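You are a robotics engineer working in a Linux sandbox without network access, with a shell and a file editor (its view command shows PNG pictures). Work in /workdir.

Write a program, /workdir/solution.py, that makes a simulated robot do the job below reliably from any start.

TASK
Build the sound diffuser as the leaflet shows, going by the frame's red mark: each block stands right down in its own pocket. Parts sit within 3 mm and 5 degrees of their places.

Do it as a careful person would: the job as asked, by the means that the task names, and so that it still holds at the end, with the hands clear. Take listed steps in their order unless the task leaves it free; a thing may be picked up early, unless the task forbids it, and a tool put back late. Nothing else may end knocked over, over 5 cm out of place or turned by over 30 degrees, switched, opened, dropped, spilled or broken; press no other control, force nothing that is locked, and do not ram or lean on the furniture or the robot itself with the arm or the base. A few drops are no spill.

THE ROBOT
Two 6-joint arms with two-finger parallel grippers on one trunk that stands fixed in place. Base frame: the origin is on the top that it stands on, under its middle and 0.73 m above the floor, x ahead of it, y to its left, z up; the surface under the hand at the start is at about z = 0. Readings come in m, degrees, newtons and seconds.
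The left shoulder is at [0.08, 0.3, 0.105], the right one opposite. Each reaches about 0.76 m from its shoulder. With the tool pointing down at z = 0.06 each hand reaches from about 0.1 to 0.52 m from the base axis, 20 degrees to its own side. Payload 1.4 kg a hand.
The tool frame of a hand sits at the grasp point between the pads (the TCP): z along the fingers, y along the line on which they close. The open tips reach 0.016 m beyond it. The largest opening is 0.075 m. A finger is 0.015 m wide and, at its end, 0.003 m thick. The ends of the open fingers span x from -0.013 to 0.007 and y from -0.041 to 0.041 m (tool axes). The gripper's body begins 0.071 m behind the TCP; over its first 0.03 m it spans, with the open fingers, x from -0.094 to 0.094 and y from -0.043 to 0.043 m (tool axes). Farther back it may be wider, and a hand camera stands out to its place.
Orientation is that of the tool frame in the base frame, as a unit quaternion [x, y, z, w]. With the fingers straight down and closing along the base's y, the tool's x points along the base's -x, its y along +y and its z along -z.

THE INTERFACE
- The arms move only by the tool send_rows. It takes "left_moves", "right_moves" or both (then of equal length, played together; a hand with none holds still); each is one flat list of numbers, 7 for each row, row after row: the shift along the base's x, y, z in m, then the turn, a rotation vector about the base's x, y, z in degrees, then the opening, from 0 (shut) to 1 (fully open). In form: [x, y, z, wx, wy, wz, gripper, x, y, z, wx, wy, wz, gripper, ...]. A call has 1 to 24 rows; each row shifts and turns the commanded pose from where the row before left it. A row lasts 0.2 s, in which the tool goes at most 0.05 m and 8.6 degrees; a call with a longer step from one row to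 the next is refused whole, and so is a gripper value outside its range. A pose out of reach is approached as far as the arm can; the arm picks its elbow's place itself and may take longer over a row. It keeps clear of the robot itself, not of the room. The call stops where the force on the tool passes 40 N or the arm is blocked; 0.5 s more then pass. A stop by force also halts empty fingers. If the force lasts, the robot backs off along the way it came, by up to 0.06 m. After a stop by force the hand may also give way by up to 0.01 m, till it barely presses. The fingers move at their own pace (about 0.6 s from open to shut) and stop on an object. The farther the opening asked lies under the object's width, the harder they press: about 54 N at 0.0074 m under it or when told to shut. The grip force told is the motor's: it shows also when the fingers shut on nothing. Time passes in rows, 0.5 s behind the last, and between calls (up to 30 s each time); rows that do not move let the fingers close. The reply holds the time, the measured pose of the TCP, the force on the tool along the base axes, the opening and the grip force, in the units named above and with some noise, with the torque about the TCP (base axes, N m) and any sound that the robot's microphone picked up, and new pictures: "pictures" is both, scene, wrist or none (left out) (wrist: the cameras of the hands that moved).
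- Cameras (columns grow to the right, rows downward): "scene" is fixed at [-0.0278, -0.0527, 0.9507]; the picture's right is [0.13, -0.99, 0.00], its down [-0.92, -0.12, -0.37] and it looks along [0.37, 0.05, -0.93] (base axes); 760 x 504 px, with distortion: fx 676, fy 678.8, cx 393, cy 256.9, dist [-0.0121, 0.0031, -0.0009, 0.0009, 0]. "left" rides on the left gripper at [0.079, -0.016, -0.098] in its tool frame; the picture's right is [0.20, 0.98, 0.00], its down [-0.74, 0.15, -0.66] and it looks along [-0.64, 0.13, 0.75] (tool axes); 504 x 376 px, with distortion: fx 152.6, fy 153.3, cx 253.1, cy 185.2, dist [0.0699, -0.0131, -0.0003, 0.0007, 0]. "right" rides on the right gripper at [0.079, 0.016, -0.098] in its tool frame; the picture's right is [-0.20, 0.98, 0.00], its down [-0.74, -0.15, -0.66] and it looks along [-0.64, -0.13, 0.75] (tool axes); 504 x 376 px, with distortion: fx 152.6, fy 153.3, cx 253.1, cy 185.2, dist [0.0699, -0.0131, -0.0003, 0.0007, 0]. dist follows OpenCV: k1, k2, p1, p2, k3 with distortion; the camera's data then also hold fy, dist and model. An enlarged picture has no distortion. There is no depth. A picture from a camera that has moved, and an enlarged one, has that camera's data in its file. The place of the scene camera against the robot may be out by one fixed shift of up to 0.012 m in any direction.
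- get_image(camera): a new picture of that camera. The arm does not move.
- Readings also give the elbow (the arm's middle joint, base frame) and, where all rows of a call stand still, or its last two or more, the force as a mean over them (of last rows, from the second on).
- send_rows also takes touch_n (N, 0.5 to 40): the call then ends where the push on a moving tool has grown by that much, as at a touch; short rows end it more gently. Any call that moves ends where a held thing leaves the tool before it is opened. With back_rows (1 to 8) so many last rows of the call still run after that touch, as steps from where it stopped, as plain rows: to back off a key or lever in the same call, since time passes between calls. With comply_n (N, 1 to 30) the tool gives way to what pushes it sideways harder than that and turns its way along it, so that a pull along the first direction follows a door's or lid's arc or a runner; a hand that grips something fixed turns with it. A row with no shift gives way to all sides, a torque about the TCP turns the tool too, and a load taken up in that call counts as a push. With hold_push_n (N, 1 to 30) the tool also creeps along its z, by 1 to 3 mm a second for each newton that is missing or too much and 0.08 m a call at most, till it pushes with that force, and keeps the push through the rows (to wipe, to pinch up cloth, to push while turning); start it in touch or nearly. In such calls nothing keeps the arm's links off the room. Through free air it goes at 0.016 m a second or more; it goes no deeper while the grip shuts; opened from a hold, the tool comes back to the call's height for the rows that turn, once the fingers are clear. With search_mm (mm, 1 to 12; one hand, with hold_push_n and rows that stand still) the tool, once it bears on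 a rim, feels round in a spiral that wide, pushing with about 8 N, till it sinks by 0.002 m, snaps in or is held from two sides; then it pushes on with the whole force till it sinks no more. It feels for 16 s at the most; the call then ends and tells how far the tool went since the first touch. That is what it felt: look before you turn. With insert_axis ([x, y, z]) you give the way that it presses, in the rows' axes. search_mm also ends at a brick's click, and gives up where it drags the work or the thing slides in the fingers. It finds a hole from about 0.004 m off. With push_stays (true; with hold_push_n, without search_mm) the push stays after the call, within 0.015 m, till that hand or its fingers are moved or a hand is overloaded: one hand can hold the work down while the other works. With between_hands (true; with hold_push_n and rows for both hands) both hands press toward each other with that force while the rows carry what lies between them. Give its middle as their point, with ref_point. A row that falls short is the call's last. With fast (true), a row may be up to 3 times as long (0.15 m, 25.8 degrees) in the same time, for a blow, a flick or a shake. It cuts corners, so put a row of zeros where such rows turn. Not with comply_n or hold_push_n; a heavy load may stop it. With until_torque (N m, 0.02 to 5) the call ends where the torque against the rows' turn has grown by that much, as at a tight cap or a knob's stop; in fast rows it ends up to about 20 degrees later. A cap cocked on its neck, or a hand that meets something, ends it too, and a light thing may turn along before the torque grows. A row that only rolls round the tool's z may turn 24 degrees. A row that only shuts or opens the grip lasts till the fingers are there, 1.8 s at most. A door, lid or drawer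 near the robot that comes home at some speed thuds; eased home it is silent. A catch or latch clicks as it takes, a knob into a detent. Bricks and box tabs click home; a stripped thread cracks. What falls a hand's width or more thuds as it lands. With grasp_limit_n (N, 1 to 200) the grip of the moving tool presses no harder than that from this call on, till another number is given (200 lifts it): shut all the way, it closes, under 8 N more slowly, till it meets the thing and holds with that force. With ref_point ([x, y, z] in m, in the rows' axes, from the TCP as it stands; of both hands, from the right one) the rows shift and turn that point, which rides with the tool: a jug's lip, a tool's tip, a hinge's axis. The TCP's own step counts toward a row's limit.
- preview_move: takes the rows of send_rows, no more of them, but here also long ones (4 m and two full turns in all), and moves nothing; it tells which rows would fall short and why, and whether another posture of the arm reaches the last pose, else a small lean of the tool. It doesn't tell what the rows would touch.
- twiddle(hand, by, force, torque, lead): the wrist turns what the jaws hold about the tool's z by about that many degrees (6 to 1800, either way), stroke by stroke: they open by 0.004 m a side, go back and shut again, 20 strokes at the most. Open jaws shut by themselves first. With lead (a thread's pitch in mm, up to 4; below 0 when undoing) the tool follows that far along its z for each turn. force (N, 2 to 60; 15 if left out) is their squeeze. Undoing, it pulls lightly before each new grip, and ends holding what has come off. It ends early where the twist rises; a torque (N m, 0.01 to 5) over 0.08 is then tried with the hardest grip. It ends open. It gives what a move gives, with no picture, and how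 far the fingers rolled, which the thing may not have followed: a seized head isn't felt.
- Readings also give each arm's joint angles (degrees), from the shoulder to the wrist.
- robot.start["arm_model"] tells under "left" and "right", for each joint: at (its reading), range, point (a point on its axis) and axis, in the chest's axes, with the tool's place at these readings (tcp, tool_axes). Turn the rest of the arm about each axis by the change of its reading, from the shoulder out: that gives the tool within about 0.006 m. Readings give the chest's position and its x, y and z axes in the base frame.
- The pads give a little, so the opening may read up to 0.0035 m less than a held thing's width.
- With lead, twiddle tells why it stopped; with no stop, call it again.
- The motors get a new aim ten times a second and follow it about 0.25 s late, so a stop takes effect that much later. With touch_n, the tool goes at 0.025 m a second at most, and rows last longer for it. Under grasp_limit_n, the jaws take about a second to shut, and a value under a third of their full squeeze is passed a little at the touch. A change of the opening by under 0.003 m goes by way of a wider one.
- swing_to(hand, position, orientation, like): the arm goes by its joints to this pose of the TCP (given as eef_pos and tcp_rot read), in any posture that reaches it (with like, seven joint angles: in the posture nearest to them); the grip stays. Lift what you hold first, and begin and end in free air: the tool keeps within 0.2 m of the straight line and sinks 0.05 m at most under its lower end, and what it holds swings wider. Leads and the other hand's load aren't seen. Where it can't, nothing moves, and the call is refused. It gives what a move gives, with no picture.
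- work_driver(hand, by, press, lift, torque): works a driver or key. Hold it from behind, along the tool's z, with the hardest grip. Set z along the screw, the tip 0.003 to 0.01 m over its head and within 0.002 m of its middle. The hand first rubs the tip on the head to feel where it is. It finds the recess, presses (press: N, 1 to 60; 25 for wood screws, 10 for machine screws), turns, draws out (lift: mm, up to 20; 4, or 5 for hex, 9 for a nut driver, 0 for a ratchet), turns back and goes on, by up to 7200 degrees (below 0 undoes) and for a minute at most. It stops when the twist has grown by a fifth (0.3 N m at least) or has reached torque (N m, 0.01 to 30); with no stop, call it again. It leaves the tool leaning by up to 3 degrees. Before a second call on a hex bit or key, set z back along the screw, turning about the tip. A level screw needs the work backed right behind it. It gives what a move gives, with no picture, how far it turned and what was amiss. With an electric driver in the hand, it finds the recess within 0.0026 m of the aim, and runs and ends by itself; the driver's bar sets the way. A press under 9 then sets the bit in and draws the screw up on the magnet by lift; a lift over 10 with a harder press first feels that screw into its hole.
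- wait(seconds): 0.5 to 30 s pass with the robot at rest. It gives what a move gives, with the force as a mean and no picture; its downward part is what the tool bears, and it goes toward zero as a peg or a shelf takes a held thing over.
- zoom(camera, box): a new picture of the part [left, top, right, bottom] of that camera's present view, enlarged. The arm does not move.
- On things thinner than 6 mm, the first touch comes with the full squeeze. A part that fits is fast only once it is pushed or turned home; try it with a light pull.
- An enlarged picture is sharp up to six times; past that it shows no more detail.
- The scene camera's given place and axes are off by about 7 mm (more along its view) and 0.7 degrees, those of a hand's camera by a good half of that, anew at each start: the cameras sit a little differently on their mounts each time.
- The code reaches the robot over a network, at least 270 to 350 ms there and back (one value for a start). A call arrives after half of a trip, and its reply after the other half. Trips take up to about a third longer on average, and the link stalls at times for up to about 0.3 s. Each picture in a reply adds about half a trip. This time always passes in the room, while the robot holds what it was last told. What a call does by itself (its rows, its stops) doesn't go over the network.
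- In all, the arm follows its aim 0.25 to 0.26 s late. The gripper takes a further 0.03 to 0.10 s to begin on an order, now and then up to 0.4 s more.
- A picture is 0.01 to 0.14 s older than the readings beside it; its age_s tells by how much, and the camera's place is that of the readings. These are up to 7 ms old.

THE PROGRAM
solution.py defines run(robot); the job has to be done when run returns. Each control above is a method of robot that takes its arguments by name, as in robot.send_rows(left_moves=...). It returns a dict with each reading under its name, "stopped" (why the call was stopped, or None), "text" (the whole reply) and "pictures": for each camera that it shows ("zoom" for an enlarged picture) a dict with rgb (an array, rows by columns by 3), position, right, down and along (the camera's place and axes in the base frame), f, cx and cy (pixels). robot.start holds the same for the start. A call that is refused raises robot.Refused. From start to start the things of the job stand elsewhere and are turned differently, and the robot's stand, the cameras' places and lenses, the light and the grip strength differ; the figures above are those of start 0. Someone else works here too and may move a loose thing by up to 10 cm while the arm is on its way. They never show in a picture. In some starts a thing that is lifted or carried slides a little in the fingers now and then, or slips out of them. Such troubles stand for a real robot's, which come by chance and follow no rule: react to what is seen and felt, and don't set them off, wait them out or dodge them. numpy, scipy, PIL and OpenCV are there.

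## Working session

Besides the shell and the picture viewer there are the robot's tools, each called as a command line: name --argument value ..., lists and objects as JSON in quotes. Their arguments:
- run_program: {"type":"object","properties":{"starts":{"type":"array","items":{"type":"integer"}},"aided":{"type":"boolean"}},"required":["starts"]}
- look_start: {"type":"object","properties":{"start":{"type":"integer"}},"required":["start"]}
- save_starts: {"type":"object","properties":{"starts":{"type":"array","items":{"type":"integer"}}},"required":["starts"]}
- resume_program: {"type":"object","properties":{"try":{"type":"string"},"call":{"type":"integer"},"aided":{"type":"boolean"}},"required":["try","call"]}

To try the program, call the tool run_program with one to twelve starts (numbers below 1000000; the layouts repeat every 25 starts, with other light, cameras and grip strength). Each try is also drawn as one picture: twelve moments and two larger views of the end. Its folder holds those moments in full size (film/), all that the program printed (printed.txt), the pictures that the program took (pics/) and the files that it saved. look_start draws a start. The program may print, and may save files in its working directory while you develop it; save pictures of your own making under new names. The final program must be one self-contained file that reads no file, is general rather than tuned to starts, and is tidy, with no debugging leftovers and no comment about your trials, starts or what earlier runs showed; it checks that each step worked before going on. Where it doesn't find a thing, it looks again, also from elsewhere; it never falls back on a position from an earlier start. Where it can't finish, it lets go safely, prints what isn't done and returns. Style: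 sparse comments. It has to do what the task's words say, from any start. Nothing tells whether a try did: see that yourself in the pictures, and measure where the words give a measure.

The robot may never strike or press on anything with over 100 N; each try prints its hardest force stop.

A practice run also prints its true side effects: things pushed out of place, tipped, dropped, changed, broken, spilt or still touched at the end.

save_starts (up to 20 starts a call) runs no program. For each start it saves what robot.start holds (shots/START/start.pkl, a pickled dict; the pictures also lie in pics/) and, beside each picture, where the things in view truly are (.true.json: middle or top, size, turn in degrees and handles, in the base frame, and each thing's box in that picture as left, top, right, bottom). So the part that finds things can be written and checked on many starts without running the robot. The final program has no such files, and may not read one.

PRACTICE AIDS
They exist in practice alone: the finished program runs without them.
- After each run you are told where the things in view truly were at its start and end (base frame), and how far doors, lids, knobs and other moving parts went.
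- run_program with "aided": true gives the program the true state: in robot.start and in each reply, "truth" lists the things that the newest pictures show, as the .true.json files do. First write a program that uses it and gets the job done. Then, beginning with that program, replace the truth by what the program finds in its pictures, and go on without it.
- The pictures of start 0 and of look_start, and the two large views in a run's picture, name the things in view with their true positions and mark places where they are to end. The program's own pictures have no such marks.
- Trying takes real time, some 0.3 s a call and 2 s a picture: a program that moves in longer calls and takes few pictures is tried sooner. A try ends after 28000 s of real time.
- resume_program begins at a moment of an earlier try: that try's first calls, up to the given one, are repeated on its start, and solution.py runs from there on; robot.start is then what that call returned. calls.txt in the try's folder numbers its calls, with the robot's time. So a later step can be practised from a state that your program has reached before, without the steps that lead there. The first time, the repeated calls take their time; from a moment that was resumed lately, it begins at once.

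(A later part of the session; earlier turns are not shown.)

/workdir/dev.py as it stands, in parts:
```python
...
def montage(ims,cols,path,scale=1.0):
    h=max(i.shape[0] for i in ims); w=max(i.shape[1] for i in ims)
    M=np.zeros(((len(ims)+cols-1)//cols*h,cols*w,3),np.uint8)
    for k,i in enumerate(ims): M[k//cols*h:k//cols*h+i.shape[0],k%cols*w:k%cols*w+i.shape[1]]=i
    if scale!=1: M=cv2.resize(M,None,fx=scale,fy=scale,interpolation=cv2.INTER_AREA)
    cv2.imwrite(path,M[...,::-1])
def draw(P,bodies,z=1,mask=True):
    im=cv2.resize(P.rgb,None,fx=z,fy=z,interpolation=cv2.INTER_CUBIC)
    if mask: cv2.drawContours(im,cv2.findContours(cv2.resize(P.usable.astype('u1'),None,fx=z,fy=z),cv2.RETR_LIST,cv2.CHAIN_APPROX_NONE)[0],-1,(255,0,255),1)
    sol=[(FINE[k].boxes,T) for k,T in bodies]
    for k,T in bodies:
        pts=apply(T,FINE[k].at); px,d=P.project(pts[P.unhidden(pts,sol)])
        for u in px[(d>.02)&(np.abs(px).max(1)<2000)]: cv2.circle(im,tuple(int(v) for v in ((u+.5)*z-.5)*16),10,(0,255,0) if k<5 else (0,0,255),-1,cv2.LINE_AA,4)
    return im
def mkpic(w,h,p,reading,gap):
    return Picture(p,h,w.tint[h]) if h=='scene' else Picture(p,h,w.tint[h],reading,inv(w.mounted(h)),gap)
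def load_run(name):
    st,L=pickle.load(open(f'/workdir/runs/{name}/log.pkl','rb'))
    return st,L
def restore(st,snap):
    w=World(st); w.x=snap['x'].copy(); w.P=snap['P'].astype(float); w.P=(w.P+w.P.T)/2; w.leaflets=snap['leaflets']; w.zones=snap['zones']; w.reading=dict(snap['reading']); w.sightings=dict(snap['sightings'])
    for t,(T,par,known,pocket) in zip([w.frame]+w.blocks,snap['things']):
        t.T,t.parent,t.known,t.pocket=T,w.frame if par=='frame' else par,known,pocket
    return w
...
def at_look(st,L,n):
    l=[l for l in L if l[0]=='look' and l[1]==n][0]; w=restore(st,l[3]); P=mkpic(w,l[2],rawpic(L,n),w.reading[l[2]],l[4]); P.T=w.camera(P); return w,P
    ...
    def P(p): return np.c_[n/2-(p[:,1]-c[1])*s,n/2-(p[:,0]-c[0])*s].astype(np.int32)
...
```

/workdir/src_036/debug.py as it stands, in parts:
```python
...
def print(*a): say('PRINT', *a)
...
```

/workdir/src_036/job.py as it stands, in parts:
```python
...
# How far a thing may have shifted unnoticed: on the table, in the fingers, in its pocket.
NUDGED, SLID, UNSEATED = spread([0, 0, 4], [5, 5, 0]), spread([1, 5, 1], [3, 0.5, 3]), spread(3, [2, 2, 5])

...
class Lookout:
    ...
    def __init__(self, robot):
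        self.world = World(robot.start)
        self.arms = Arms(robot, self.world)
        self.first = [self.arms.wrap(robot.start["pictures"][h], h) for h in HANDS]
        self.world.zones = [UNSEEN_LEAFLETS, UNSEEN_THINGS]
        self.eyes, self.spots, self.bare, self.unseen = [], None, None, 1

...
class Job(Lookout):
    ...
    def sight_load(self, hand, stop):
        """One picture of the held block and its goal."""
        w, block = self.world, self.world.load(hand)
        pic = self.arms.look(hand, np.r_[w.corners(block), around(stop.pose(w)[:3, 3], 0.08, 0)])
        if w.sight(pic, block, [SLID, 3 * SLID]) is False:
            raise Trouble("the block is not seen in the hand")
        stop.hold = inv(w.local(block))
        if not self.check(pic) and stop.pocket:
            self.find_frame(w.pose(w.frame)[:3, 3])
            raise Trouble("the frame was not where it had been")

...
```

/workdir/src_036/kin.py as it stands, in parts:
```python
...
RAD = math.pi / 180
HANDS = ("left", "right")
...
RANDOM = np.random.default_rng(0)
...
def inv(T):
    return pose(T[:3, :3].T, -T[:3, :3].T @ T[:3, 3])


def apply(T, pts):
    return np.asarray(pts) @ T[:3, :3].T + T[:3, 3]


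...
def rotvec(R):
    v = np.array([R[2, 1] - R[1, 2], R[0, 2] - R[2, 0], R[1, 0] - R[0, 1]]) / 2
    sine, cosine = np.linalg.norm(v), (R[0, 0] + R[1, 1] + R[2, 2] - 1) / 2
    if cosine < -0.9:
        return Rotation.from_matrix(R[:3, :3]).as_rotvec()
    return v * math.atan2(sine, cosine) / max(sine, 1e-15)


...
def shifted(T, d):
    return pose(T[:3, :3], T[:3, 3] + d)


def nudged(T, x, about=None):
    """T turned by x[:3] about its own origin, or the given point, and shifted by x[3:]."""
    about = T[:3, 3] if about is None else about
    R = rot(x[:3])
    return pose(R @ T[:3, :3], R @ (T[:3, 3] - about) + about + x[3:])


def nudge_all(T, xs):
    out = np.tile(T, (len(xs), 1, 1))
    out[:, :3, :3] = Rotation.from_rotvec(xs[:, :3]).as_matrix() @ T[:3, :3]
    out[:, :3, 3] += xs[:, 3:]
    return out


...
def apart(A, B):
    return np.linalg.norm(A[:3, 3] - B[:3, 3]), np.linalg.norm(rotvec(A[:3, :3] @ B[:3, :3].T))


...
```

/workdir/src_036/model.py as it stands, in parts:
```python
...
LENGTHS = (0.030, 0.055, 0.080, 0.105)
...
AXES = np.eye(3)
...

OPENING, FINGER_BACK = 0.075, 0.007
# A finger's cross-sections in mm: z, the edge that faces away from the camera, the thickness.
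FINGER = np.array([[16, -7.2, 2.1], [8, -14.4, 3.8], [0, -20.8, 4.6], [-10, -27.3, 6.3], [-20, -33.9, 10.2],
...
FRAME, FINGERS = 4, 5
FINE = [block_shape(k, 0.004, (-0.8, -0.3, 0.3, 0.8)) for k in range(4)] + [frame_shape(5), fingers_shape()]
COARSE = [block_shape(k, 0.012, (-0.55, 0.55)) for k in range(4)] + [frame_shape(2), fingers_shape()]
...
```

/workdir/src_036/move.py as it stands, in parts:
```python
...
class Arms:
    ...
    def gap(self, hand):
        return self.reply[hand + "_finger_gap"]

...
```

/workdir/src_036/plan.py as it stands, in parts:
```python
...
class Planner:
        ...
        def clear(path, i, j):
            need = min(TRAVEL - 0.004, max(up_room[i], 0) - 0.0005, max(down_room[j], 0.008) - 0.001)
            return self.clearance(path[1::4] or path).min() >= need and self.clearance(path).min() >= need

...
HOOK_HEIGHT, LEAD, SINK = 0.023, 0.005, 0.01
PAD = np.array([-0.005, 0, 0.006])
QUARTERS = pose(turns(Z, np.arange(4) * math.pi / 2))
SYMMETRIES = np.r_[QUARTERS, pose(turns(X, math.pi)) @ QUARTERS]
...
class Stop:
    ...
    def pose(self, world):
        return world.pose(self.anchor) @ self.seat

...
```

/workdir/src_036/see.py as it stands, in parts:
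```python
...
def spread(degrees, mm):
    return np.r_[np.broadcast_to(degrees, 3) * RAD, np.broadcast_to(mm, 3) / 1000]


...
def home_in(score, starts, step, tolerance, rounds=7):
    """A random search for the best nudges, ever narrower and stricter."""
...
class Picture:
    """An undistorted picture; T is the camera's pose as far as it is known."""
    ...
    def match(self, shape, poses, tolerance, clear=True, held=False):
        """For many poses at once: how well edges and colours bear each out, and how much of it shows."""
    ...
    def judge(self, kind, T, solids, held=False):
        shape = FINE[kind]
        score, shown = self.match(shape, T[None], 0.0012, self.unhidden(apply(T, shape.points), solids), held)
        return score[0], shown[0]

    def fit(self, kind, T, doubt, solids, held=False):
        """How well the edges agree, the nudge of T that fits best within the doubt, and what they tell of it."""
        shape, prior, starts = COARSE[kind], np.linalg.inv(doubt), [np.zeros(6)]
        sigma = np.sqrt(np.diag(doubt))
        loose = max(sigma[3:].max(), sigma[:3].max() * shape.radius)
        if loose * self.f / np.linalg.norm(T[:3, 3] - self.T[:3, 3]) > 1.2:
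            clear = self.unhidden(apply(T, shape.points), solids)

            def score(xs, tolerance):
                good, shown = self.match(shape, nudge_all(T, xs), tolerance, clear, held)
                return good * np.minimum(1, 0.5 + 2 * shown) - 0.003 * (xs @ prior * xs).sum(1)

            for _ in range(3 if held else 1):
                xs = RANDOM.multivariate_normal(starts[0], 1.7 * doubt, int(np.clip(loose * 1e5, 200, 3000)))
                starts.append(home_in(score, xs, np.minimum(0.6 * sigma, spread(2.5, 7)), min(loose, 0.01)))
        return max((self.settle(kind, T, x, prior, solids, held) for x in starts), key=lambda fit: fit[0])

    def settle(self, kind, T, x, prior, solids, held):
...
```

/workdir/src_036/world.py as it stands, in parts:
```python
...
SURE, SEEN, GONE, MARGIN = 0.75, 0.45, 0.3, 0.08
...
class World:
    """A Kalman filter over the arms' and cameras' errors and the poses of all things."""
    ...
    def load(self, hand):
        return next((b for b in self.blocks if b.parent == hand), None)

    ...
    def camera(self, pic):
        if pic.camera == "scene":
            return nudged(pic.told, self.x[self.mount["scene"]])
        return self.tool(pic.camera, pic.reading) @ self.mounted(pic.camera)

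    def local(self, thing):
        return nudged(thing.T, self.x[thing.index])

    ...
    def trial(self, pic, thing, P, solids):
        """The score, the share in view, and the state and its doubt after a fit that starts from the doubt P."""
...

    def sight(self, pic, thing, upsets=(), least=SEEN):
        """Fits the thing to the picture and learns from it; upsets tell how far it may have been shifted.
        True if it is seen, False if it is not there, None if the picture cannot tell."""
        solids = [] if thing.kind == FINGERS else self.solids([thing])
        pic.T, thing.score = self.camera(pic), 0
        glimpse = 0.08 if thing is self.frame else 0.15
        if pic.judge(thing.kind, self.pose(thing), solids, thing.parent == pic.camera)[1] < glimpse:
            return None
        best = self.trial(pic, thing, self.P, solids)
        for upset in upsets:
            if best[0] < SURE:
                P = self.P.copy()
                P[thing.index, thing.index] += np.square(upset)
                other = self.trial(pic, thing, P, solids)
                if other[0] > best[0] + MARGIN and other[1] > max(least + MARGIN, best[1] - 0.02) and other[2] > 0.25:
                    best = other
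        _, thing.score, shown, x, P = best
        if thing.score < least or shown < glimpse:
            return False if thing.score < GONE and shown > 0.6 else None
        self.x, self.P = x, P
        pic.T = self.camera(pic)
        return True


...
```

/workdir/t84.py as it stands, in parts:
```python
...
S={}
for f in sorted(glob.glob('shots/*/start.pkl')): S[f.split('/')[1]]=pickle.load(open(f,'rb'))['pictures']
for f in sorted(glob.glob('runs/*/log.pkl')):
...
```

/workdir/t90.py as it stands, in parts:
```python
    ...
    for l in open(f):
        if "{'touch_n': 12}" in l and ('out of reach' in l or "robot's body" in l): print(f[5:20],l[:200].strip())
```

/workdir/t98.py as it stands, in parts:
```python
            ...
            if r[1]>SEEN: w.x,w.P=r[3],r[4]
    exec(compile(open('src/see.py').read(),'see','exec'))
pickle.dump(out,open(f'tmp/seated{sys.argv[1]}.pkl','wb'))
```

```bash
cd /workdir && grep -H "'touch_n': 12} TOUCH" runs/0[23][0-9]_start*/log.txt | grep -v 44023 | sed 's/runs.//; s/.log.txt//' | sed "s/{'touch_n': 12}//" | cut -c1-200 | awk '{print}' | head -50; echo; grep -H "'touch_n': 4}" runs/0[23][0-9]_start*/log.txt | cut -c1-200; echo; grep -H "'touch_n': 7}" runs/0[23][0-9]_start*/log.txt | awk '{print ($0 ~ /TOUCH/)}' | sort | uniq -c
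```

```text
020_start67:  #388 t556 r 2  TOUCH tcp [242.0, -64.0, 97.0] miss [-0.3, 1.3, 12.2] F [-1.0, 1.1, -0.7] gap 0.0412 foot [-0.85, 2.67, 11.2] tilt [0.5, -0.8] yaw -0.0
025_start9015:  #94 t217 l 3  TOUCH tcp [453.0, 283.0, 61.0] miss [-1.6, -0.2, 17.7] F [2.9, 0.0, 1.2] gap 0.055 
034_start500065:  #68 t175 l 3  TOUCH tcp [450.0, 284.0, 51.0] miss [-0.6, 2.3, 17.4] F [1.1, -0.8, 0.3] gap 0.055 

runs/036_start44023/log.txt:  #434 t732 r 3 {'touch_n': 4}  tcp [263.0, -497.0, 71.0] miss [-1.4, 1.7, 1.5] F [-0.4, 0.1, -0.7] gap 0.0414 

     61 0
     47 1
```

```bash
cd /workdir && cat > t102.py <<'EOF'
exec(open('dev.py').read())
for name,n in [('020_start59',504),('020_start67',363),('023_start146',439),('023_start146',452),('025_start11017',236),('026_start19000',150),('027_start28014',249),('034_start500067',236),('036_start44023',356),('036_start44023',371),('036_start48006',98)]:
    try:
        st,L=load_run(name); w,P=at_look(st,L,n)
    except Exception as e: print(name,e); continue
    b=w.load(P.camera); T0=w.local(b); x,Pm=w.x.copy(),w.P.copy(); out=[]
    for k in range(4):
        w.x,w.P=x.copy(),Pm.copy()
        r=w.sight(P,b,[SLID,3*SLID]); M=w.local(b)@inv(T0)
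        out.append(f'{r} {b.score:.2f} pad {np.round((apply(M,PAD)-PAD)*1000)[[0,2]]} rot {rotvec(M[:3,:3])[1]/RAD:.0f}')
    print(name,n,' | '.join(out))
EOF
python3 t102.py
```

```text
020_start59 504 True 0.64 pad [ 3. 24.] rot -0 | True 0.64 pad [ 3. 24.] rot -0 | True 0.64 pad [ 3. 24.] rot -0 | True 0.64 pad [ 3. 24.] rot -0
020_start67 363 True 0.68 pad [-2. -5.] rot 36 | True 0.68 pad [-2. -5.] rot 36 | True 0.68 pad [-2. -5.] rot 36 | True 0.97 pad [ 0. -3.] rot 36
023_start146 439 True 0.79 pad [ 0. -0.] rot -0 | True 0.79 pad [ 0. -0.] rot -0 | True 0.79 pad [ 0. -0.] rot -0 | True 0.79 pad [ 0. -0.] rot -0
023_start146 452 True 0.65 pad [-5.  1.] rot 13 | True 0.69 pad [-4. -1.] rot 12 | True 0.68 pad [-4. -0.] rot 12 | True 0.68 pad [-4.  0.] rot 12
025_start11017 236 True 0.63 pad [ 7. -1.] rot -0 | True 0.64 pad [ 7. -1.] rot -1 | True 0.64 pad [ 0. -3.] rot 26 | True 0.63 pad [ 7. -1.] rot 2
026_start19000 150 True 0.91 pad [ 4. 16.] rot 6 | True 0.91 pad [ 4. 16.] rot 6 | True 0.91 pad [ 4. 16.] rot 6 | True 0.91 pad [ 4. 16.] rot 6
027_start28014 249 True 0.91 pad [ 2. 16.] rot 2 | True 0.91 pad [ 2. 16.] rot 2 | True 0.91 pad [ 2. 16.] rot 2 | True 0.90 pad [ 2. 15.] rot 2
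034_start500067 236 True 0.81 pad [-0. -1.] rot 28 | True 0.81 pad [-0. -1.] rot 28 | True 0.81 pad [-0. -1.] rot 28 | True 0.81 pad [-0. -1.] rot 28
036_start44023 356 True 0.63 pad [ -6. -25.] rot 9 | True 0.63 pad [ -6. -25.] rot 9 | True 0.63 pad [ -9. -11.] rot 8 | True 0.63 pad [ -6. -25.] rot 9
036_start44023 371 True 0.55 pad [-15.  -4.] rot -1 | True 0.55 pad [-16.  -4.] rot -1 | False 0.26 pad [-0.  0.] rot 0 | False 0.26 pad [-0.  0.] rot 0
036_start48006 98 True 0.86 pad [ 3. 34.] rot 25 | True 0.86 pad [ 3. 34.] rot 25 | True 0.86 pad [ 3. 34.] rot 25 | True 0.86 pad [ 3. 34.] rot 25
```

```bash
cd /workdir && cp src_036/find.py src/find.py && python3 - <<'EOF'
s=open('/workdir/src/world.py').read()
old=s[s.index('    def sight(self, pic'):s.index('        _, thing.score, shown, x, P = best')]
new='''    def upset(self, thing, sigma):
        """The doubt after the thing may have been shifted so far. A held block turns about the pads."""
        P, lever = self.P.copy(), np.eye(6)
        lever[3:, :3] = np.cross(AXES, thing.T[:3, 3] - PAD).T * (thing.parent in HANDS)
        P[np.ix_(thing.index, thing.index)] += lever * np.square(sigma) @ lever.T
        return P

    def climbs(self, thing, x):
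        """Whether the state x puts a held block deeper into the hand, against its weight."""
        moved = nudged(thing.T, x[thing.index]) @ inv(self.local(thing))
        return thing.parent in HANDS and (apply(moved, PAD) - PAD)[Z] < -0.007

    def sight(self, pic, thing, upsets=(), least=SEEN):
        """Fits the thing to the picture and learns from it; upsets tell how far it may have been shifted.
        True if it is seen, False if it is not there, None if the picture cannot tell."""
        solids = [] if thing.kind == FINGERS else self.solids([thing])
        pic.T, thing.score = self.camera(pic), 0
        glimpse = 0.08 if thing is self.frame else 0.15
        if pic.judge(thing.kind, self.pose(thing), solids, thing.parent == pic.camera)[1] < glimpse:
            return None
        best = self.trial(pic, thing, self.P, solids)
        for sigma in upsets:
            if best[0] < SURE:
                agreement, score, shown, x, _ = other = self.trial(pic, thing, self.upset(thing, sigma), solids)
                better = agreement > best[0] + MARGIN and score > max(least + MARGIN, best[1] - 0.02)
                if better and shown > 0.25 and not self.climbs(thing, x):
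                    best = other
'''
s=s.replace(old,new); open('/workdir/src/world.py','w').write(s)
s=open('/workdir/src/plan.py').read(); s=s.replace("PAD = np.array([-0.005, 0, 0.006])\n",""); open('/workdir/src/plan.py','w').write(s)
s=open('/workdir/src/model.py').read(); s=s.replace("OPENING, FINGER_BACK = 0.075, 0.007\n","OPENING, FINGER_BACK, PAD = 0.075, 0.007, np.array([-0.005, 0, 0.006])\n"); open('/workdir/src/model.py','w').write(s)
EOF
cat > t103.py <<'EOF'
exec(open('dev.py').read())
cases=[('020_start59',504,(3,24,0)),('020_start67',363,(0,-3,36)),('023_start146',439,(0,0,0)),('025_start11017',236,(0,-3,26)),('026_start19000',150,(4,16,6)),('027_start28014',249,(2,16,2)),('034_start500067',236,(0,-1,28)),('036_start44023',356,(0,0,2)),('036_start48006',98,(3,34,25))]
variants={'a':[spread([1,5,1],[3,.5,3]),spread([3,15,3],[9,1.5,9])],'b':[spread([1,5,1],[1.5,.5,4]),spread([3,15,3],[4.5,1.5,12])],'c':[spread([1,5,1],[2,.5,4]),spread([2,18,2],[3,1,14])]}
for name,n,want in cases:
    st,L=load_run(name); w,P=at_look(st,L,n)
    b=w.load(P.camera); T0=w.local(b); x,Pm=w.x.copy(),w.P.copy()
    for v,ups in variants.items():
        out=[]
        for k in range(8):
            w.x,w.P=x.copy(),Pm.copy()
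            r=w.sight(P,b,ups); M=w.local(b)@inv(T0); got=np.r_[((apply(M,PAD)-PAD)*1000)[[0,2]],rotvec(M[:3,:3])[1]/RAD]
            out.append('ok' if r and np.abs(got-want).max()<4 else f'{r}/{b.score:.2f}{np.round(got).astype(int).tolist()}')
        print(name,n,v,' '.join(out))
EOF
python3 t103.py
```

```text
020_start59 504 a ok ok ok ok ok ok ok ok
020_start59 504 b ok ok ok ok ok ok ok ok
020_start59 504 c ok ok ok ok ok ok ok ok
020_start67 363 a True/0.71[10, 0, 2] True/0.73[5, -4, 27] True/0.67[10, 0, 2] True/0.71[10, 0, 3] True/0.62[10, -1, 6] True/0.71[10, 0, 3] True/0.65[9, -5, 19] True/0.64[10, 0, 4]
020_start67 363 b ok ok ok ok ok ok ok ok
020_start67 363 c True/0.66[7, 1, 7] True/0.71[9, 0, 3] True/0.71[9, 0, 3] ok ok ok True/0.63[9, 0, 5] ok
023_start146 439 a ok ok ok ok ok ok ok ok
023_start146 439 b ok ok ok ok ok ok ok ok
023_start146 439 c ok ok ok ok ok ok ok ok
025_start11017 236 a ok True/0.62[6, -3, 10] ok True/0.69[7, 5, 25] True/0.69[7, 5, 25] True/0.62[6, -3, 10] True/0.63[7, -1, 2] ok
025_start11017 236 b ok ok True/0.62[5, -2, 11] ok ok ok ok ok
025_start11017 236 c ok ok ok ok ok ok ok ok
026_start19000 150 a ok ok ok ok ok ok ok ok
026_start19000 150 b ok ok ok ok ok ok ok ok
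026_start19000 150 c ok ok ok ok ok ok ok ok
027_start28014 249 a ok ok ok ok ok ok ok ok
027_start28014 249 b ok ok ok ok ok ok ok ok
027_start28014 249 c ok ok ok ok ok ok ok ok
034_start500067 236 a True/0.59[6, 5, 28] ok True/0.59[5, 5, 28] True/0.59[5, 5, 28] True/0.73[6, 5, 27] ok True/0.59[5, 5, 28] True/0.59[5, 5, 28]
034_start500067 236 b ok ok ok ok ok ok ok ok
034_start500067 236 c ok ok ok ok ok ok True/0.59[5, 5, 28] True/0.59[5, 5, 28]
036_start44023 356 a True/0.61[5, 2, -4] True/0.59[-2, -6, 1] True/0.61[5, 3, -5] ok ok ok ok True/0.61[5, 3, -5]
036_start44023 356 b ok ok ok True/0.61[4, 2, -4] ok ok ok True/0.63[-4, -5, 2]
036_start44023 356 c ok ok ok True/0.60[4, 2, -4] ok ok True/0.62[-4, -5, 2] True/0.61[5, 3, -5]
036_start48006 98 a ok ok ok ok ok ok ok ok
036_start48006 98 b ok ok ok ok ok ok ok ok
036_start48006 98 c ok ok ok ok ok ok ok ok
```

```bash
cd /workdir && cat > t104.py <<'EOF'
exec(open('dev.py').read())
import types
part=int(sys.argv[1]); rng=np.random.default_rng(part)
old=open('src_036/world.py').read(); ns=dict(globals()); exec(old,ns); old_sight=ns['World'].sight
S=lambda l,z,r=5: [spread([1,r,1],[l,.5,z]),3*spread([1,r,1],[l,.5,z])]
variants={'old':(old_sight,S(3,3)),'b':(World.sight,S(1.5,4)),'d':(World.sight,S(1,4)),'e':(World.sight,S(1,3.5,4.5))}
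res={}
t0=time.time()
for d in sorted(glob.glob('runs/03[46]_start*'))[part::2]:
    name=d.split('/')[1]
    if '44023' in name: continue
    st,L=load_run(name); firsts=[]; armed=False
    for l in L:
        if l[0]=='pick': armed=True
        if l[0]=='look' and armed and any(t[1] in HANDS for t in l[3]['things']): firsts.append(l[1]); armed=False
    for n in rng.choice(firsts,min(8,len(firsts)),replace=False):
        w,P=at_look(st,L,n); b=w.load(P.camera); x,Pm,Tb=w.x.copy(),w.P.copy(),b.T
        if not w.sight(P,b,S(1.5,4)) : continue
        true=w.local(b)
        if apart(true,Tb)[0]>.005: continue
        for mode in('none','slide','pivot'):
            if mode=='none': T0=Tb
            elif mode=='slide': T0=nudged(Tb,np.r_[0,rng.normal()*2*RAD,0,-rng.uniform(0,.003),0,-rng.uniform(.007,.022)],PAD)
            else: T0=nudged(Tb,np.r_[0,rng.choice([-1,1])*rng.uniform(10,35)*RAD,0,0,0,0],PAD)
            for v,(f,ups) in variants.items():
                w.x,w.P,b.T=x.copy(),Pm.copy(),T0
                r=f(w,P,b,ups); sh,tu=apart(w.local(b),true)
                o='lost' if not r else 'ok' if sh<.004 and tu<4*RAD else 'wrong'
                res.setdefault((mode,v),[]).append((b.kind,o))
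    if time.time()-t0>480: break
pickle.dump(res,open(f'tmp/slides{part}.pkl','wb'))
EOF
(python3 t104.py 0 & python3 t104.py 1; wait); cat > t105.py <<'EOF'
import pickle,collections
R={}
for p in (0,1):
    for k,v in pickle.load(open(f'tmp/slides{p}.pkl','rb')).items(): R.setdefault(k,[]).extend(v)
for k,v in R.items(): print(k,len(v),dict(collections.Counter(o for _,o in v)),sorted(collections.Counter(x for x in v if x[1]!='ok').items()))
EOF
python3 t105.py
```

```text
('none', 'old') 180 {'ok': 180} []
('none', 'b') 180 {'ok': 180} []
('none', 'd') 180 {'ok': 180} []
('none', 'e') 180 {'ok': 180} []
('slide', 'old') 180 {'ok': 149, 'wrong': 30, 'lost': 1} [((0, 'wrong'), 2), ((2, 'wrong'), 7), ((3, 'lost'), 1), ((3, 'wrong'), 21)]
('slide', 'b') 180 {'ok': 150, 'wrong': 29, 'lost': 1} [((0, 'wrong'), 2), ((2, 'wrong'), 7), ((3, 'lost'), 1), ((3, 'wrong'), 20)]
('slide', 'd') 180 {'ok': 154, 'wrong': 25, 'lost': 1} [((0, 'wrong'), 1), ((2, 'wrong'), 5), ((3, 'lost'), 1), ((3, 'wrong'), 19)]
('slide', 'e') 180 {'ok': 151, 'wrong': 28, 'lost': 1} [((0, 'wrong'), 3), ((2, 'wrong'), 4), ((3, 'lost'), 1), ((3, 'wrong'), 21)]
('pivot', 'old') 180 {'ok': 156, 'wrong': 19, 'lost': 5} [((0, 'wrong'), 3), ((1, 'wrong'), 2), ((2, 'wrong'), 5), ((3, 'lost'), 5), ((3, 'wrong'), 9)]
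('pivot', 'b') 180 {'ok': 170, 'wrong': 10} [((0, 'wrong'), 2), ((1, 'wrong'), 4), ((3, 'wrong'), 4)]
('pivot', 'd') 180 {'ok': 174, 'wrong': 5, 'lost': 1} [((0, 'lost'), 1), ((0, 'wrong'), 1), ((1, 'wrong'), 2), ((3, 'wrong'), 2)]
('pivot', 'e') 180 {'ok': 171, 'wrong': 8, 'lost': 1} [((0, 'wrong'), 3), ((1, 'wrong'), 2), ((2, 'lost'), 1), ((3, 'wrong'), 3)]
```

```bash
cd /workdir && cat > t106.py <<'EOF'
# build a cache of first looks with a held block
exec(open('dev.py').read())
part=int(sys.argv[1]); rng=np.random.default_rng(part); out=[]
for d in sorted(glob.glob('runs/03[46]_start*'))[part::2]:
    name=d.split('/')[1]
    st,L=load_run(name); firsts=[]; armed=False; looks=[l for l in L if l[0]=='look']
    held=lambda l: [k for k,t in enumerate(l[3]['things']) if t[1] in HANDS]
    for l in L:
        if l[0]=='pick': armed=True
        if l[0]=='look' and armed and held(l): firsts.append(l); armed=False
    st={k:v for k,v in st.items() if k!='truth'}
    cases=[]
    for l in firsts:
        k=held(l)[0]-1; i=[a[1] for a in looks].index(l[1])
        if rng.random()>[.25,.25,.4,.7][k//4] or not (held(looks[i+2]) and held(looks[i+1])) or (name.endswith('44023') and k==15): continue
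        w2=restore(st,looks[i+2][3]); true=w2.local(w2.blocks[k])
        if apart(true,l[3]['things'][k+1][0])[0]>.005: continue
        cases.append((l,[c for c in L if c[0]=='call' and c[1]==l[1]][0],true))
    out.append((name,st,cases))
pickle.dump(out,open(f'tmp/held{part}.pkl','wb')); print(sum(len(c) for _,_,c in out))
EOF
(python3 t106.py 0 & python3 t106.py 1; wait); cat > t107.py <<'EOF'
exec(open('dev.py').read())
rng=np.random.default_rng(1); ups=[spread([1,5,1],[1,.5,4]),3*spread([1,5,1],[1,.5,4])]
tr=[]; _t=World.trial
def trial(s,*a): r=_t(s,*a); tr.append(f'{r[0]:.2f}/{r[1]:.2f}'); return r
World.trial=trial; N=0
for name,st,cases in pickle.load(open('tmp/held0.pkl','rb')):
    for l,c,true in cases:
        w,P=at_look(st,[l,c],l[1]); b=w.load(P.camera); x,Pm,Tb=w.x.copy(),w.P.copy(),b.T
        if b.kind<2: continue
        tr.clear(); w.sight(P,b); good=tr[0]; true=w.local(b); N+=1
        s=rng.uniform(.007,.022); T0=nudged(Tb,np.r_[0,rng.normal()*2*RAD,0,-rng.uniform(0,.003),0,-s],PAD)
        w.x,w.P,b.T=x.copy(),Pm.copy(),T0; tr.clear(); r=w.sight(P,b,ups); sh,tu=apart(w.local(b),true); M=w.local(b)@inv(true); f=[0,0,-LENGTHS[b.kind]/2]
        if not r or sh>.004 or tu>4*RAD: print(name,l[1],b.kind,r,'slide',round(s*1000),'good',good,'trials',*tr,'pad',np.round((apply(M,PAD)-PAD)*1000)[[0,2]],'rot',round(rotvec(M[:3,:3])[1]/RAD),'foot',np.round((apply(w.local(b),f)-apply(true,f))*1000)[[0,2]])
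print(N)
EOF
python3 t107.py
```

```text
68
71
034_start31012 371 3 True slide 21 good 0.77/0.80 trials 0.49/0.55 0.58/0.48 0.63/0.43 pad [ -2. -25.] rot 6 foot [  8. -28.]
034_start500016 385 3 True slide 14 good 0.76/0.84 trials 0.64/0.60 0.69/0.57 0.77/0.54 pad [-4. -9.] rot 4 foot [  3. -11.]
034_start500016 408 3 True slide 10 good 0.78/0.85 trials 0.67/0.80 0.67/0.80 0.66/0.79 pad [-3. -7.] rot 3 foot [  1. -10.]
034_start500016 431 3 True slide 11 good 0.80/0.84 trials 0.60/0.76 0.60/0.78 0.76/0.64 pad [ -3. -10.] rot 3 foot [  1. -14.]
034_start500047 371 2 True slide 15 good 0.78/0.73 trials 0.54/0.66 0.54/0.65 0.52/0.66 pad [-7. -7.] rot 9 foot [  4. -12.]
034_start500047 396 3 True slide 19 good 0.69/0.74 trials 0.49/0.59 0.50/0.61 0.54/0.61 pad [ -5. -16.] rot 6 foot [  5. -18.]
034_start500065 284 2 True slide 16 good 0.83/0.87 trials 0.47/0.45 0.62/0.65 0.64/0.61 pad [ -8. -16.] rot 14 foot [  9. -22.]
034_start500065 403 3 True slide 20 good 0.80/0.81 trials 0.54/0.54 0.76/0.51 0.56/0.63 pad [  0. -23.] rot 2 foot [  4. -24.]
034_start500068 349 3 True slide 18 good 0.84/0.84 trials 0.50/0.59 0.76/0.69 pad [ -7. -21.] rot 9 foot [  8. -25.]
034_start500093 242 2 True slide 21 good 0.82/0.89 trials 0.49/0.61 0.51/0.70 0.70/0.64 pad [ -3. -12.] rot 8 foot [  6. -15.]
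034_start500093 343 3 True slide 20 good 0.85/0.83 trials 0.48/0.53 0.77/0.51 0.58/0.64 pad [ -6. -21.] rot 8 foot [  8. -25.]
036_start43018 230 2 True slide 19 good 0.76/0.82 trials 0.49/0.56 0.66/0.61 0.63/0.63 pad [ -2. -11.] rot 6 foot [  5. -13.]
036_start43018 298 3 True slide 17 good 0.82/0.81 trials 0.69/0.69 0.76/0.73 0.77/0.71 pad [ -4. -22.] rot 7 foot [  8. -25.]
036_start43018 369 3 True slide 18 good 0.81/0.83 trials 0.57/0.79 0.56/0.59 0.62/0.75 pad [-3. -5.] rot 4 foot [ 2. -9.]
036_start47005 350 3 True slide 16 good 0.86/0.81 trials 0.63/0.51 0.63/0.40 0.64/0.39 pad [ -4. -11.] rot 4 foot [  4. -13.]
036_start47005 374 3 True slide 12 good 0.88/0.83 trials 0.67/0.64 0.77/0.47 0.61/0.58 pad [-4. -7.] rot 4 foot [ 2. -9.]
036_start49008 407 3 True slide 22 good 0.77/0.78 trials 0.58/0.69 0.61/0.69 0.62/0.49 pad [ -2. -20.] rot 4 foot [  5. -23.]
036_start52010 356 3 True slide 15 good 0.78/0.80 trials 0.59/0.59 0.52/0.59 0.52/0.52 pad [ -2. -11.] rot 3 foot [  4. -12.]
49
```

```bash
cd /workdir && cat > t108.py <<'EOF'
exec(open('dev.py').read())
import collections
part=int(sys.argv[1]); rng=np.random.default_rng(1)
fit0=Picture.fit; CFG={}
def fit1(self, kind, T, doubt, solids, held=False):
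    shape, prior, starts = CFG['shape'][kind], np.linalg.inv(doubt), [np.zeros(6)]
    sigma = np.sqrt(np.diag(doubt))
    loose = max(sigma[3:].max(), sigma[:3].max() * shape.radius)
    xs = RANDOM.multivariate_normal(starts[0], 1.7 * doubt, int(np.clip(loose * 2e5, 200, CFG['n'])))
    good, shown = self.match(shape, nudge_all(T, xs), CFG['tol'], True, True)
    score = good * np.minimum(1, 0.5 + 2 * shown) - 0.003 * (xs @ prior * xs).sum(1)
    for _ in range(CFG['k'] if loose>.006 else 3):
        starts.append(xs[score.argmax()])
        score -= np.linalg.norm((xs - starts[-1]) / spread(5, 4), axis=1) < 1
    return max((self.settle(kind, T, x, prior, solids, held) for x in starts), key=lambda fit: fit[0])
D=[spread([1,5,1],[1,.5,4]),3*spread([1,5,1],[1,.5,4])]
E=[spread([0,5,0],[1,0,4]),3*spread([0,5,0],[1,0,4])]
F=[spread([0,15,0],[2,0,13])]
variants=eval(sys.argv[2])
res={};tm=collections.Counter()
for name,st,cases in pickle.load(open(f'tmp/held{part}.pkl','rb')):
    for l,c,true in cases:
        w,P=at_look(st,[l,c],l[1]); b=w.load(P.camera); x,Pm,Tb=w.x.copy(),w.P.copy(),b.T
        Picture.fit=fit0; w.sight(P,b); true=w.local(b)
        for mode in('none','slide','pivot','both'):
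            s=rng.uniform(.007,.022)*(mode in('slide','both')); a=rng.choice([-1,1])*rng.uniform(10,35)*(mode in('pivot','both'))+rng.normal()*2*(mode=='slide')
            T0=nudged(Tb,np.r_[0,a*RAD,0,-rng.uniform(0,.15)*s,0,-s],PAD)
            for v,(f,ups,cfg) in variants.items():
                w.x,w.P,b.T=x.copy(),Pm.copy(),T0; Picture.fit=f; CFG.update(cfg); t=time.time()
                r=w.sight(P,b,ups); tm[v]+=time.time()-t; sh,tu=apart(w.local(b),true)
                o='lost' if not r else 'ok' if sh<.004 and tu<4*RAD else 'wrong'
                res.setdefault((mode,v),[]).append((b.kind,o))
pickle.dump(res,open(f'tmp/slides{part}.pkl','wb')); print({k:round(v) for k,v in tm.items()})
EOF
V="{'d':(fit0,D,{}),'E0':(fit0,E,{}),'F12':(fit1,F,dict(shape=FINE,n=3000,tol=.0015,k=12)),'C12':(fit1,F,dict(shape=COARSE,n=3000,tol=.0015,k=12))}"
(python3 t108.py 0 "$V" & python3 t108.py 1 "$V"; wait); python3 t105.py
```

```text
{'d': 123, 'E0': 116, 'F12': 143, 'C12': 117}
{'d': 128, 'E0': 125, 'F12': 149, 'C12': 120}
('none', 'd') 139 {'ok': 139} []
('none', 'E0') 139 {'ok': 139} []
('none', 'F12') 139 {'ok': 139} []
('none', 'C12') 139 {'ok': 139} []
('slide', 'd') 139 {'ok': 103, 'wrong': 34, 'lost': 2} [((0, 'wrong'), 1), ((2, 'lost'), 1), ((2, 'wrong'), 3), ((3, 'lost'), 1), ((3, 'wrong'), 30)]
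('slide', 'E0') 139 {'ok': 101, 'wrong': 36, 'lost': 2} [((2, 'wrong'), 7), ((3, 'lost'), 2), ((3, 'wrong'), 29)]
('slide', 'F12') 139 {'ok': 139} []
('slide', 'C12') 139 {'ok': 137, 'wrong': 2} [((3, 'wrong'), 2)]
('pivot', 'd') 139 {'ok': 124, 'wrong': 11, 'lost': 4} [((0, 'wrong'), 2), ((2, 'lost'), 2), ((2, 'wrong'), 3), ((3, 'lost'), 2), ((3, 'wrong'), 6)]
('pivot', 'E0') 139 {'ok': 131, 'wrong': 5, 'lost': 3} [((0, 'wrong'), 1), ((2, 'lost'), 1), ((2, 'wrong'), 1), ((3, 'lost'), 2), ((3, 'wrong'), 3)]
('pivot', 'F12') 139 {'ok': 139} []
('pivot', 'C12') 139 {'ok': 136, 'wrong': 1, 'lost': 2} [((0, 'wrong'), 1), ((3, 'lost'), 2)]
('both', 'd') 139 {'ok': 91, 'wrong': 26, 'lost': 22} [((0, 'lost'), 1), ((0, 'wrong'), 5), ((1, 'wrong'), 2), ((2, 'lost'), 4), ((2, 'wrong'), 6), ((3, 'lost'), 17), ((3, 'wrong'), 13)]
('both', 'E0') 139 {'ok': 96, 'lost': 22, 'wrong': 21} [((0, 'lost'), 2), ((0, 'wrong'), 1), ((1, 'wrong'), 1), ((2, 'lost'), 4), ((2, 'wrong'), 7), ((3, 'lost'), 16), ((3, 'wrong'), 12)]
('both', 'F12') 139 {'ok': 133, 'wrong': 5, 'lost': 1} [((0, 'wrong'), 1), ((2, 'wrong'), 1), ((3, 'lost'), 1), ((3, 'wrong'), 3)]
('both', 'C12') 139 {'ok': 118, 'lost': 11, 'wrong': 10} [((0, 'lost'), 1), ((0, 'wrong'), 2), ((2, 'wrong'), 2), ((3, 'lost'), 10), ((3, 'wrong'), 6)]
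```

```bash
cd /workdir && python3 - <<'EOF'
s=open('/workdir/src/see.py').read()
s=s.replace('''        shape, prior, starts = COARSE[kind], np.linalg.inv(doubt), [np.zeros(6)]
''','''        shape, prior, starts = (FINE if held else COARSE)[kind], np.linalg.inv(doubt), [np.zeros(6)]
''')
old=s[s.index('            for _ in range(3 if held else 1):'):s.index('        return max((self.settle(kind, T, x')]
new='''            xs = RANDOM.multivariate_normal(starts[0], 1.7 * doubt, int(np.clip(loose * 1e5 * (1 + held), 200, 3000)))
            if kind == FINGERS or not held:
                starts.append(home_in(score, xs, np.minimum(0.6 * sigma, spread(2.5, 7)), min(loose, 0.01)))
            if held:
                # From so near, many poses fit roughly: several are followed up.
                rough = score(xs, 0.0015)
                for _ in range(round(min(loose, 0.016) * 1000)):
                    starts.append(xs[rough.argmax()])
                    rough -= np.linalg.norm((xs - starts[-1]) / spread(5, 4), axis=1) < 1
'''
s=s.replace(old,new); open('/workdir/src/see.py','w').write(s)
s=open('/workdir/src/job.py').read()
s=s.replace("spread([1, 5, 1], [3, 0.5, 3]), spread(3, [2, 2, 5])","spread([0, 16, 0], [2, 0, 13]), spread(3, [2, 2, 5])").replace("[SLID, 3 * SLID]","[SLID]")
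open('/workdir/src/job.py','w').write(s)
s=open('t103.py').read()
import re
s=re.sub(r"variants=.*","variants={'new':[SLID]}",s); open('t103.py','w').write(s)
EOF
python3 t103.py & 
cat > t109.py <<'EOF'
exec(open('dev.py').read())
ns=dict(globals()); exec(open('src_036/see.py').read(),ns); fit_old=ns['Picture'].fit; fit_new=Picture.fit
src=open('src/see.py').read().replace('if kind == FINGERS or not held:','if not held:'); ns2=dict(globals()); exec(src,ns2); fit_new2=ns2['Picture'].fit
out=[]
for f in sorted(glob.glob('shots/*/start.pkl'))[:60]:
    st=pickle.load(open(f,'rb'))
    for h in HANDS:
        R=[]
        for ft in (fit_old,fit_new,fit_new2):
            Picture.fit=ft; w=World(st); P=mkpic(w,h,st['pictures'][h],w.reading[h],st[h+'_finger_gap']); P.T=w.camera(P)
            r=w.sight(P,w.fingers[h],least=.5); R.append((r,w.fingers[h].score,w.x[w.mount[h]][3:]*1000))
        d=[np.abs(R[0][2]-r[2]).max() for r in R[1:]]; out.append(d)
        if max(d)>.5 or not all(r[0] for r in R): print(f,h,[(r[0],round(r[1],2),r[2].round(1).tolist()) for r in R])
print(len(out),np.percentile(out,[50,90,100],axis=0))
EOF
python3 t109.py; wait
```

```text
020_start59 504 new ok ok ok ok ok ok ok ok
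020_start67 363 new ok ok ok ok ok ok ok ok
023_start146 439 new ok ok ok ok ok ok ok ok
025_start11017 236 new ok ok ok ok ok ok ok ok
026_start19000 150 new ok ok ok ok ok ok ok ok
027_start28014 249 new ok ok ok ok ok ok ok ok
034_start500067 236 new ok ok ok ok ok ok ok ok
036_start44023 356 new ok ok ok ok ok ok ok ok
036_start48006 98 new ok ok ok ok ok ok ok ok
shots/0/start.pkl right [(True, np.float64(0.87), [0.5, -3.8, 2.7]), (True, np.float64(0.88), [1.7, -3.8, 1.6]), (True, np.float64(0.88), [1.7, -3.7, 1.6])]
shots/500017/start.pkl right [(True, np.float64(0.71), [0.4, 4.6, 7.8]), (True, np.float64(0.71), [0.1, 5.3, 6.9]), (True, np.float64(0.72), [-0.0, 5.4, 6.6])]
shots/500025/start.pkl right [(True, np.float64(0.86), [2.2, 0.6, 1.7]), (True, np.float64(0.85), [3.4, 1.2, 0.2]), (True, np.float64(0.85), [3.4, 1.2, 0.2])]
120 [[0.028 0.03 ]
 [0.125 0.107]
 [1.536 1.554]]
```

```bash
cd /workdir && python3 - <<'EOF'
s=open('/workdir/src/see.py').read()
old=s[s.index('            if kind == FINGERS or not held:'):s.index('        return max((self.settle(kind, T, x')]
new='''            if held:
                # From so near, many poses fit roughly: several are followed up.
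                rough = score(xs, 0.0015)
                for _ in range(round(min(loose, 0.016) * 1000)):
                    starts.append(xs[rough.argmax()])
                    rough -= np.linalg.norm((xs - starts[-1]) / spread(5, 4), axis=1) < 1
            else:
                starts.append(home_in(score, xs, np.minimum(0.6 * sigma, spread(2.5, 7)), min(loose, 0.01)))
'''
s=s.replace(old,new); open('/workdir/src/see.py','w').write(s)
EOF
cat > t110.py <<'EOF'
exec(open('dev.py').read())
part=int(sys.argv[1]); tr=[]; _t=World.trial
def trial(s,*a): r=_t(s,*a); tr.append(f'{r[0]:.2f}/{r[1]:.2f}'); return r
World.trial=trial; _c=World.climbs
def climbs(s,*a):
    r=_c(s,*a)
    if r: tr.append('CLIMB')
    return r
World.climbs=climbs; N=U=0; t0=time.time()
for d in sorted(glob.glob('runs/03[46]_start*'))[part::2]:
    name=d.split('/')[1]; st,L=load_run(name); looks=[l for l in L if l[0]=='look']
    held=lambda l: [k for k,t in enumerate(l[3]['things']) if t[1] in HANDS]
    for l in looks:
        if not held(l) or (name.endswith('44023') and 356<l[1]<440): continue
        w,P=at_look(st,L,l[1]); b=w.load(P.camera)
        if b is None: continue
        T0=w.local(b); tr.clear(); r=w.sight(P,b,[SLID]); sh,tu=apart(w.local(b),T0); M=w.local(b)@inv(T0); N+=1; U+=len(tr)>1
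        if not r or sh>.005 or tu>4*RAD or 'CLIMB' in tr: print(name,l[1],b.kind,r,*tr,'pad',np.round((apply(M,PAD)-PAD)*1000)[[0,2]],'rot',round(rotvec(M[:3,:3])[1]/RAD),flush=True)
print(N,U,time.time()-t0)
EOF
(python3 t110.py 0 & python3 t110.py 1; wait)
```

```text
034_start31012 303 2 True 0.84/0.93 pad [-4. -3.] rot -1
034_start500049 411 3 True 0.81/0.86 pad [1. 6.] rot 3
034_start500067 236 2 True 0.09/0.29 0.70/0.81 pad [-0. -1.] rot 28
036_start43018 68 0 True 0.49/0.77 0.59/0.78 pad [4. 3.] rot -32
036_start45017 283 2 True 0.84/0.94 pad [1. 6.] rot 0
036_start46004 386 3 True 0.86/0.85 pad [1. 6.] rot 1
036_start48006 98 0 True 0.34/0.32 0.85/0.86 pad [ 3. 34.] rot 25
589 253 211.88191270828247
609 286 221.84914183616638
```

```bash
cd /workdir && cat > t111.py <<'EOF'
exec(open('dev.py').read())
name=sys.argv[1]; st,L=load_run(name); ims=[]
for n in map(int,sys.argv[2:]):
    w,P=at_look(st,L,n); b=w.load(P.camera); x,Pm=w.x.copy(),w.P.copy(); ims.append(P.rgb.copy())
    for PP in (w.P,w.upset(b,SLID)):
        w.x=x.copy(); P.T=w.camera(P); r=w.trial(P,b,PP,w.solids([b])); w.x=r[3]; P.T=w.camera(P); print(r[:3]); ims.append(draw(P,[(b.kind,w.pose(b))],1,False))
montage(ims,3,'m.png',min(1,1500/3/ims[0].shape[1]))
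EOF
python3 t111.py 036_start43018 68; awk '/#66 /,/#76 /' runs/036_start43018/log.txt | cut -c1-200
```

```text
(np.float64(0.4916191999671671), np.float64(0.7713484375064217), np.float64(0.7327802545190464))
(np.float64(0.5745278785809141), np.float64(0.7767811978213329), np.float64(0.9749999997562501))
  #66 t148 r 2 {'touch_n': 12}  tcp [232.0, -400.0, 71.0] miss [-0.6, -0.4, -0.3] F [0.2, 0.1, 0.6] gap 0.041 foot [-0.45, -0.5, 18.72] tilt [-0.3, 0.1] yaw -0.1
  #67 t149 r 3 {'touch_n': 8}  tcp [232.0, -400.0, 53.0] miss [-0.2, -0.0, 1.7] F [-1.3, 0.3, -0.4] gap 0.041 foot [-0.15, -0.13, 0.74] tilt [-0.2, 0.2] yaw 0.0
  #68 look r f 424 drift [0.6, 0.3, 0.2]
      see b0 True 0.49/0.77 0.69/0.76 0.67/0.76 [1.2, -0.6, -1.3] [-0.1, -1.4, -0.6]
      see frame True 0.55/0.89 0.57/0.90 [0.4, 0.8, 0.3] [-0.2, -0.1, 0.2]
    => foot [1.58, -1.19, -0.58] tilt [-1.6, 0.4] yaw -0.8 held [-5.5, -1.1, 20.1]
  #69 t152 r 3   tcp [232.0, -400.0, 52.0] miss [-0.4, 0.2, -1.1] F [0.8, -0.8, -0.6] gap 0.049 foot [1.21, -0.98, -1.64] tilt [-1.5, 0.5] yaw -0.7
  #70 t154 r 7   tcp [231.0, -399.0, 98.0] miss [-0.3, 0.2, -3.5] F [0.1, -0.2, -0.6] gap 0.049 
  #71 look r f 377 drift [-0.1, -0.1, 0.4]
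      see frame True 0.61/0.91 0.62/0.92 [-0.3, 0.3, 1.5] [-0.0, -0.3, 0.1]
SEATED b0 True [-0.2, -0.2, -0.3] [0.0, -0.1]
PICK right b2 [445.0, -209.0, 15.0] lean 0 q [17.0, 35.0, 80.0, 65.0, 0.0, -51.0] cost 0.2 cpu 23
  #74 t160 r 14   tcp [441.0, -217.0, 97.0] miss [-1.7, -3.1, 2.1] F [0.5, 0.1, 1.1] gap 0.055 
  #75 look r f 352 drift [-0.4, 0.7, -0.1]
      see b2 True 0.67/0.85 0.70/0.86 [-2.1, 2.3, -0.4] [0.2, 0.1, -0.2]
      see frame None [0.0, -0.0, 0.0] [-0.0, -0.0, -0.0]
  #76 t162 r 4   tcp [444.0, -214.0, 66.0] miss [2.6, -0.3, 2.0] F [0.4, 0.2, 0.8] gap 0.055 
```

View /workdir/m.png

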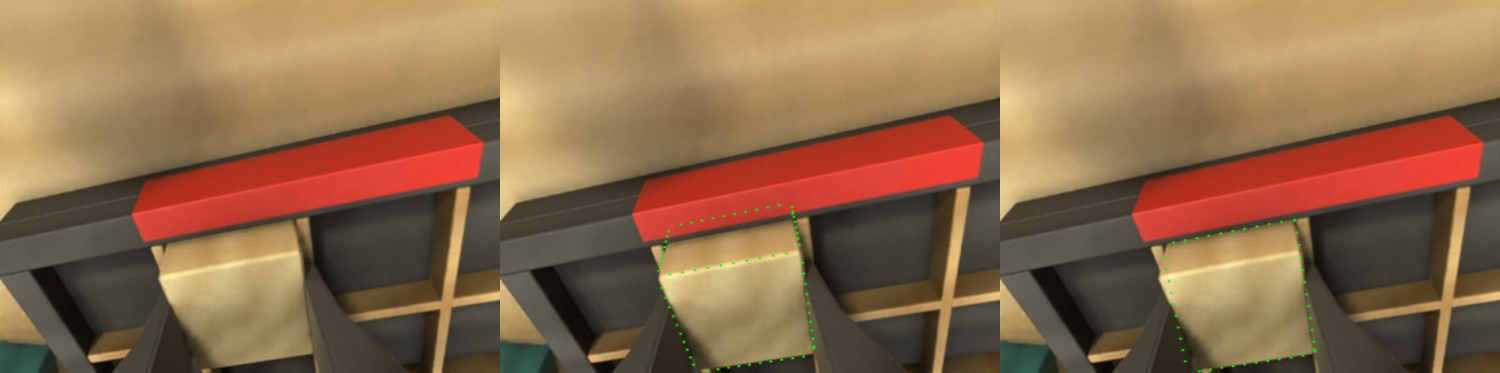

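```bash
cd /workdir && cat > t112.py <<'EOF'
exec(open('dev.py').read())
part=int(sys.argv[1]); rng=np.random.default_rng(2); tr=[]; _t=World.trial
def trial(s,*a): r=_t(s,*a); tr.append(r[:2]); return r
World.trial=trial; out=[]
for name,st,cases in pickle.load(open(f'tmp/held{part}.pkl','rb')):
    for l,c,true in cases:
        w,P=at_look(st,[l,c],l[1]); b=w.load(P.camera); x,Pm,Tb=w.x.copy(),w.P.copy(),b.T
        w.sight(P,b); true=w.local(b)
        for mode in('slide','pivot','both'):
            s=rng.uniform(.007,.022)*(mode in('slide','both')); a=rng.choice([-1,1])*rng.uniform(10,35)*(mode in('pivot','both'))+rng.normal()*2*(mode=='slide')
            T0=nudged(Tb,np.r_[0,a*RAD,0,-rng.uniform(0,.15)*s,0,-s],PAD)
            w.x,w.P,b.T=x.copy(),Pm.copy(),T0; tr.clear()
            r=w.sight(P,b,[SLID]); sh,tu=apart(w.local(b),true)
            o='lost' if not r else 'ok' if sh<.004 and tu<4*RAD else 'wrong'
            out.append((mode,b.kind,o,list(tr),name,l[1],round(s*1000),round(a),round(sh*1000),round(tu/RAD)))
pickle.dump(out,open(f'tmp/sim{part}.pkl','wb'))
EOF
(python3 t112.py 0 & python3 t112.py 1; wait); cat > t113.py <<'EOF'
import pickle,numpy as np
np.set_printoptions(precision=2,suppress=True,linewidth=200)
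O=sum((pickle.load(open(f'tmp/sim{p}.pkl','rb')) for p in (0,1)),[])
for k in range(4):
    A=np.array([(t[0][0],t[1][0]) for m,kk,o,t,*_ in O if kk==k and o=='ok' and len(t)>1 and t[1][0]>t[0][0]+.08])
    print(k,len(A),'upset',np.percentile(A[:,1],[0,5,20,50]),'gain',np.percentile(A[:,1]-A[:,0],[0,5,20,50]))
for r in O:
    if r[2]!='ok': print(*r[:3],np.array(r[3]).ravel(),*r[4:])
EOF
python3 t113.py
```

```text
0 39 upset [0.7  0.72 0.74 0.77] gain [0.09 0.15 0.2  0.3 ]
1 41 upset [0.74 0.75 0.77 0.8 ] gain [0.14 0.15 0.23 0.35]
2 104 upset [0.75 0.76 0.79 0.81] gain [0.1  0.16 0.27 0.35]
3 182 upset [0.64 0.74 0.77 0.81] gain [0.11 0.19 0.26 0.35]
both 3 wrong [0.48 0.34 0.62 0.72] 036_start43018 369 22 25 10 16
both 0 wrong [0.36 0.46 0.74 0.72] 034_start500011 103 17 -14 14 12
both 0 wrong [0.48 0.58 0.7  0.7 ] 034_start500067 116 17 -33 24 34
both 1 wrong [0.56 0.43 0.66 0.64] 034_start500098 232 21 31 6 48
```

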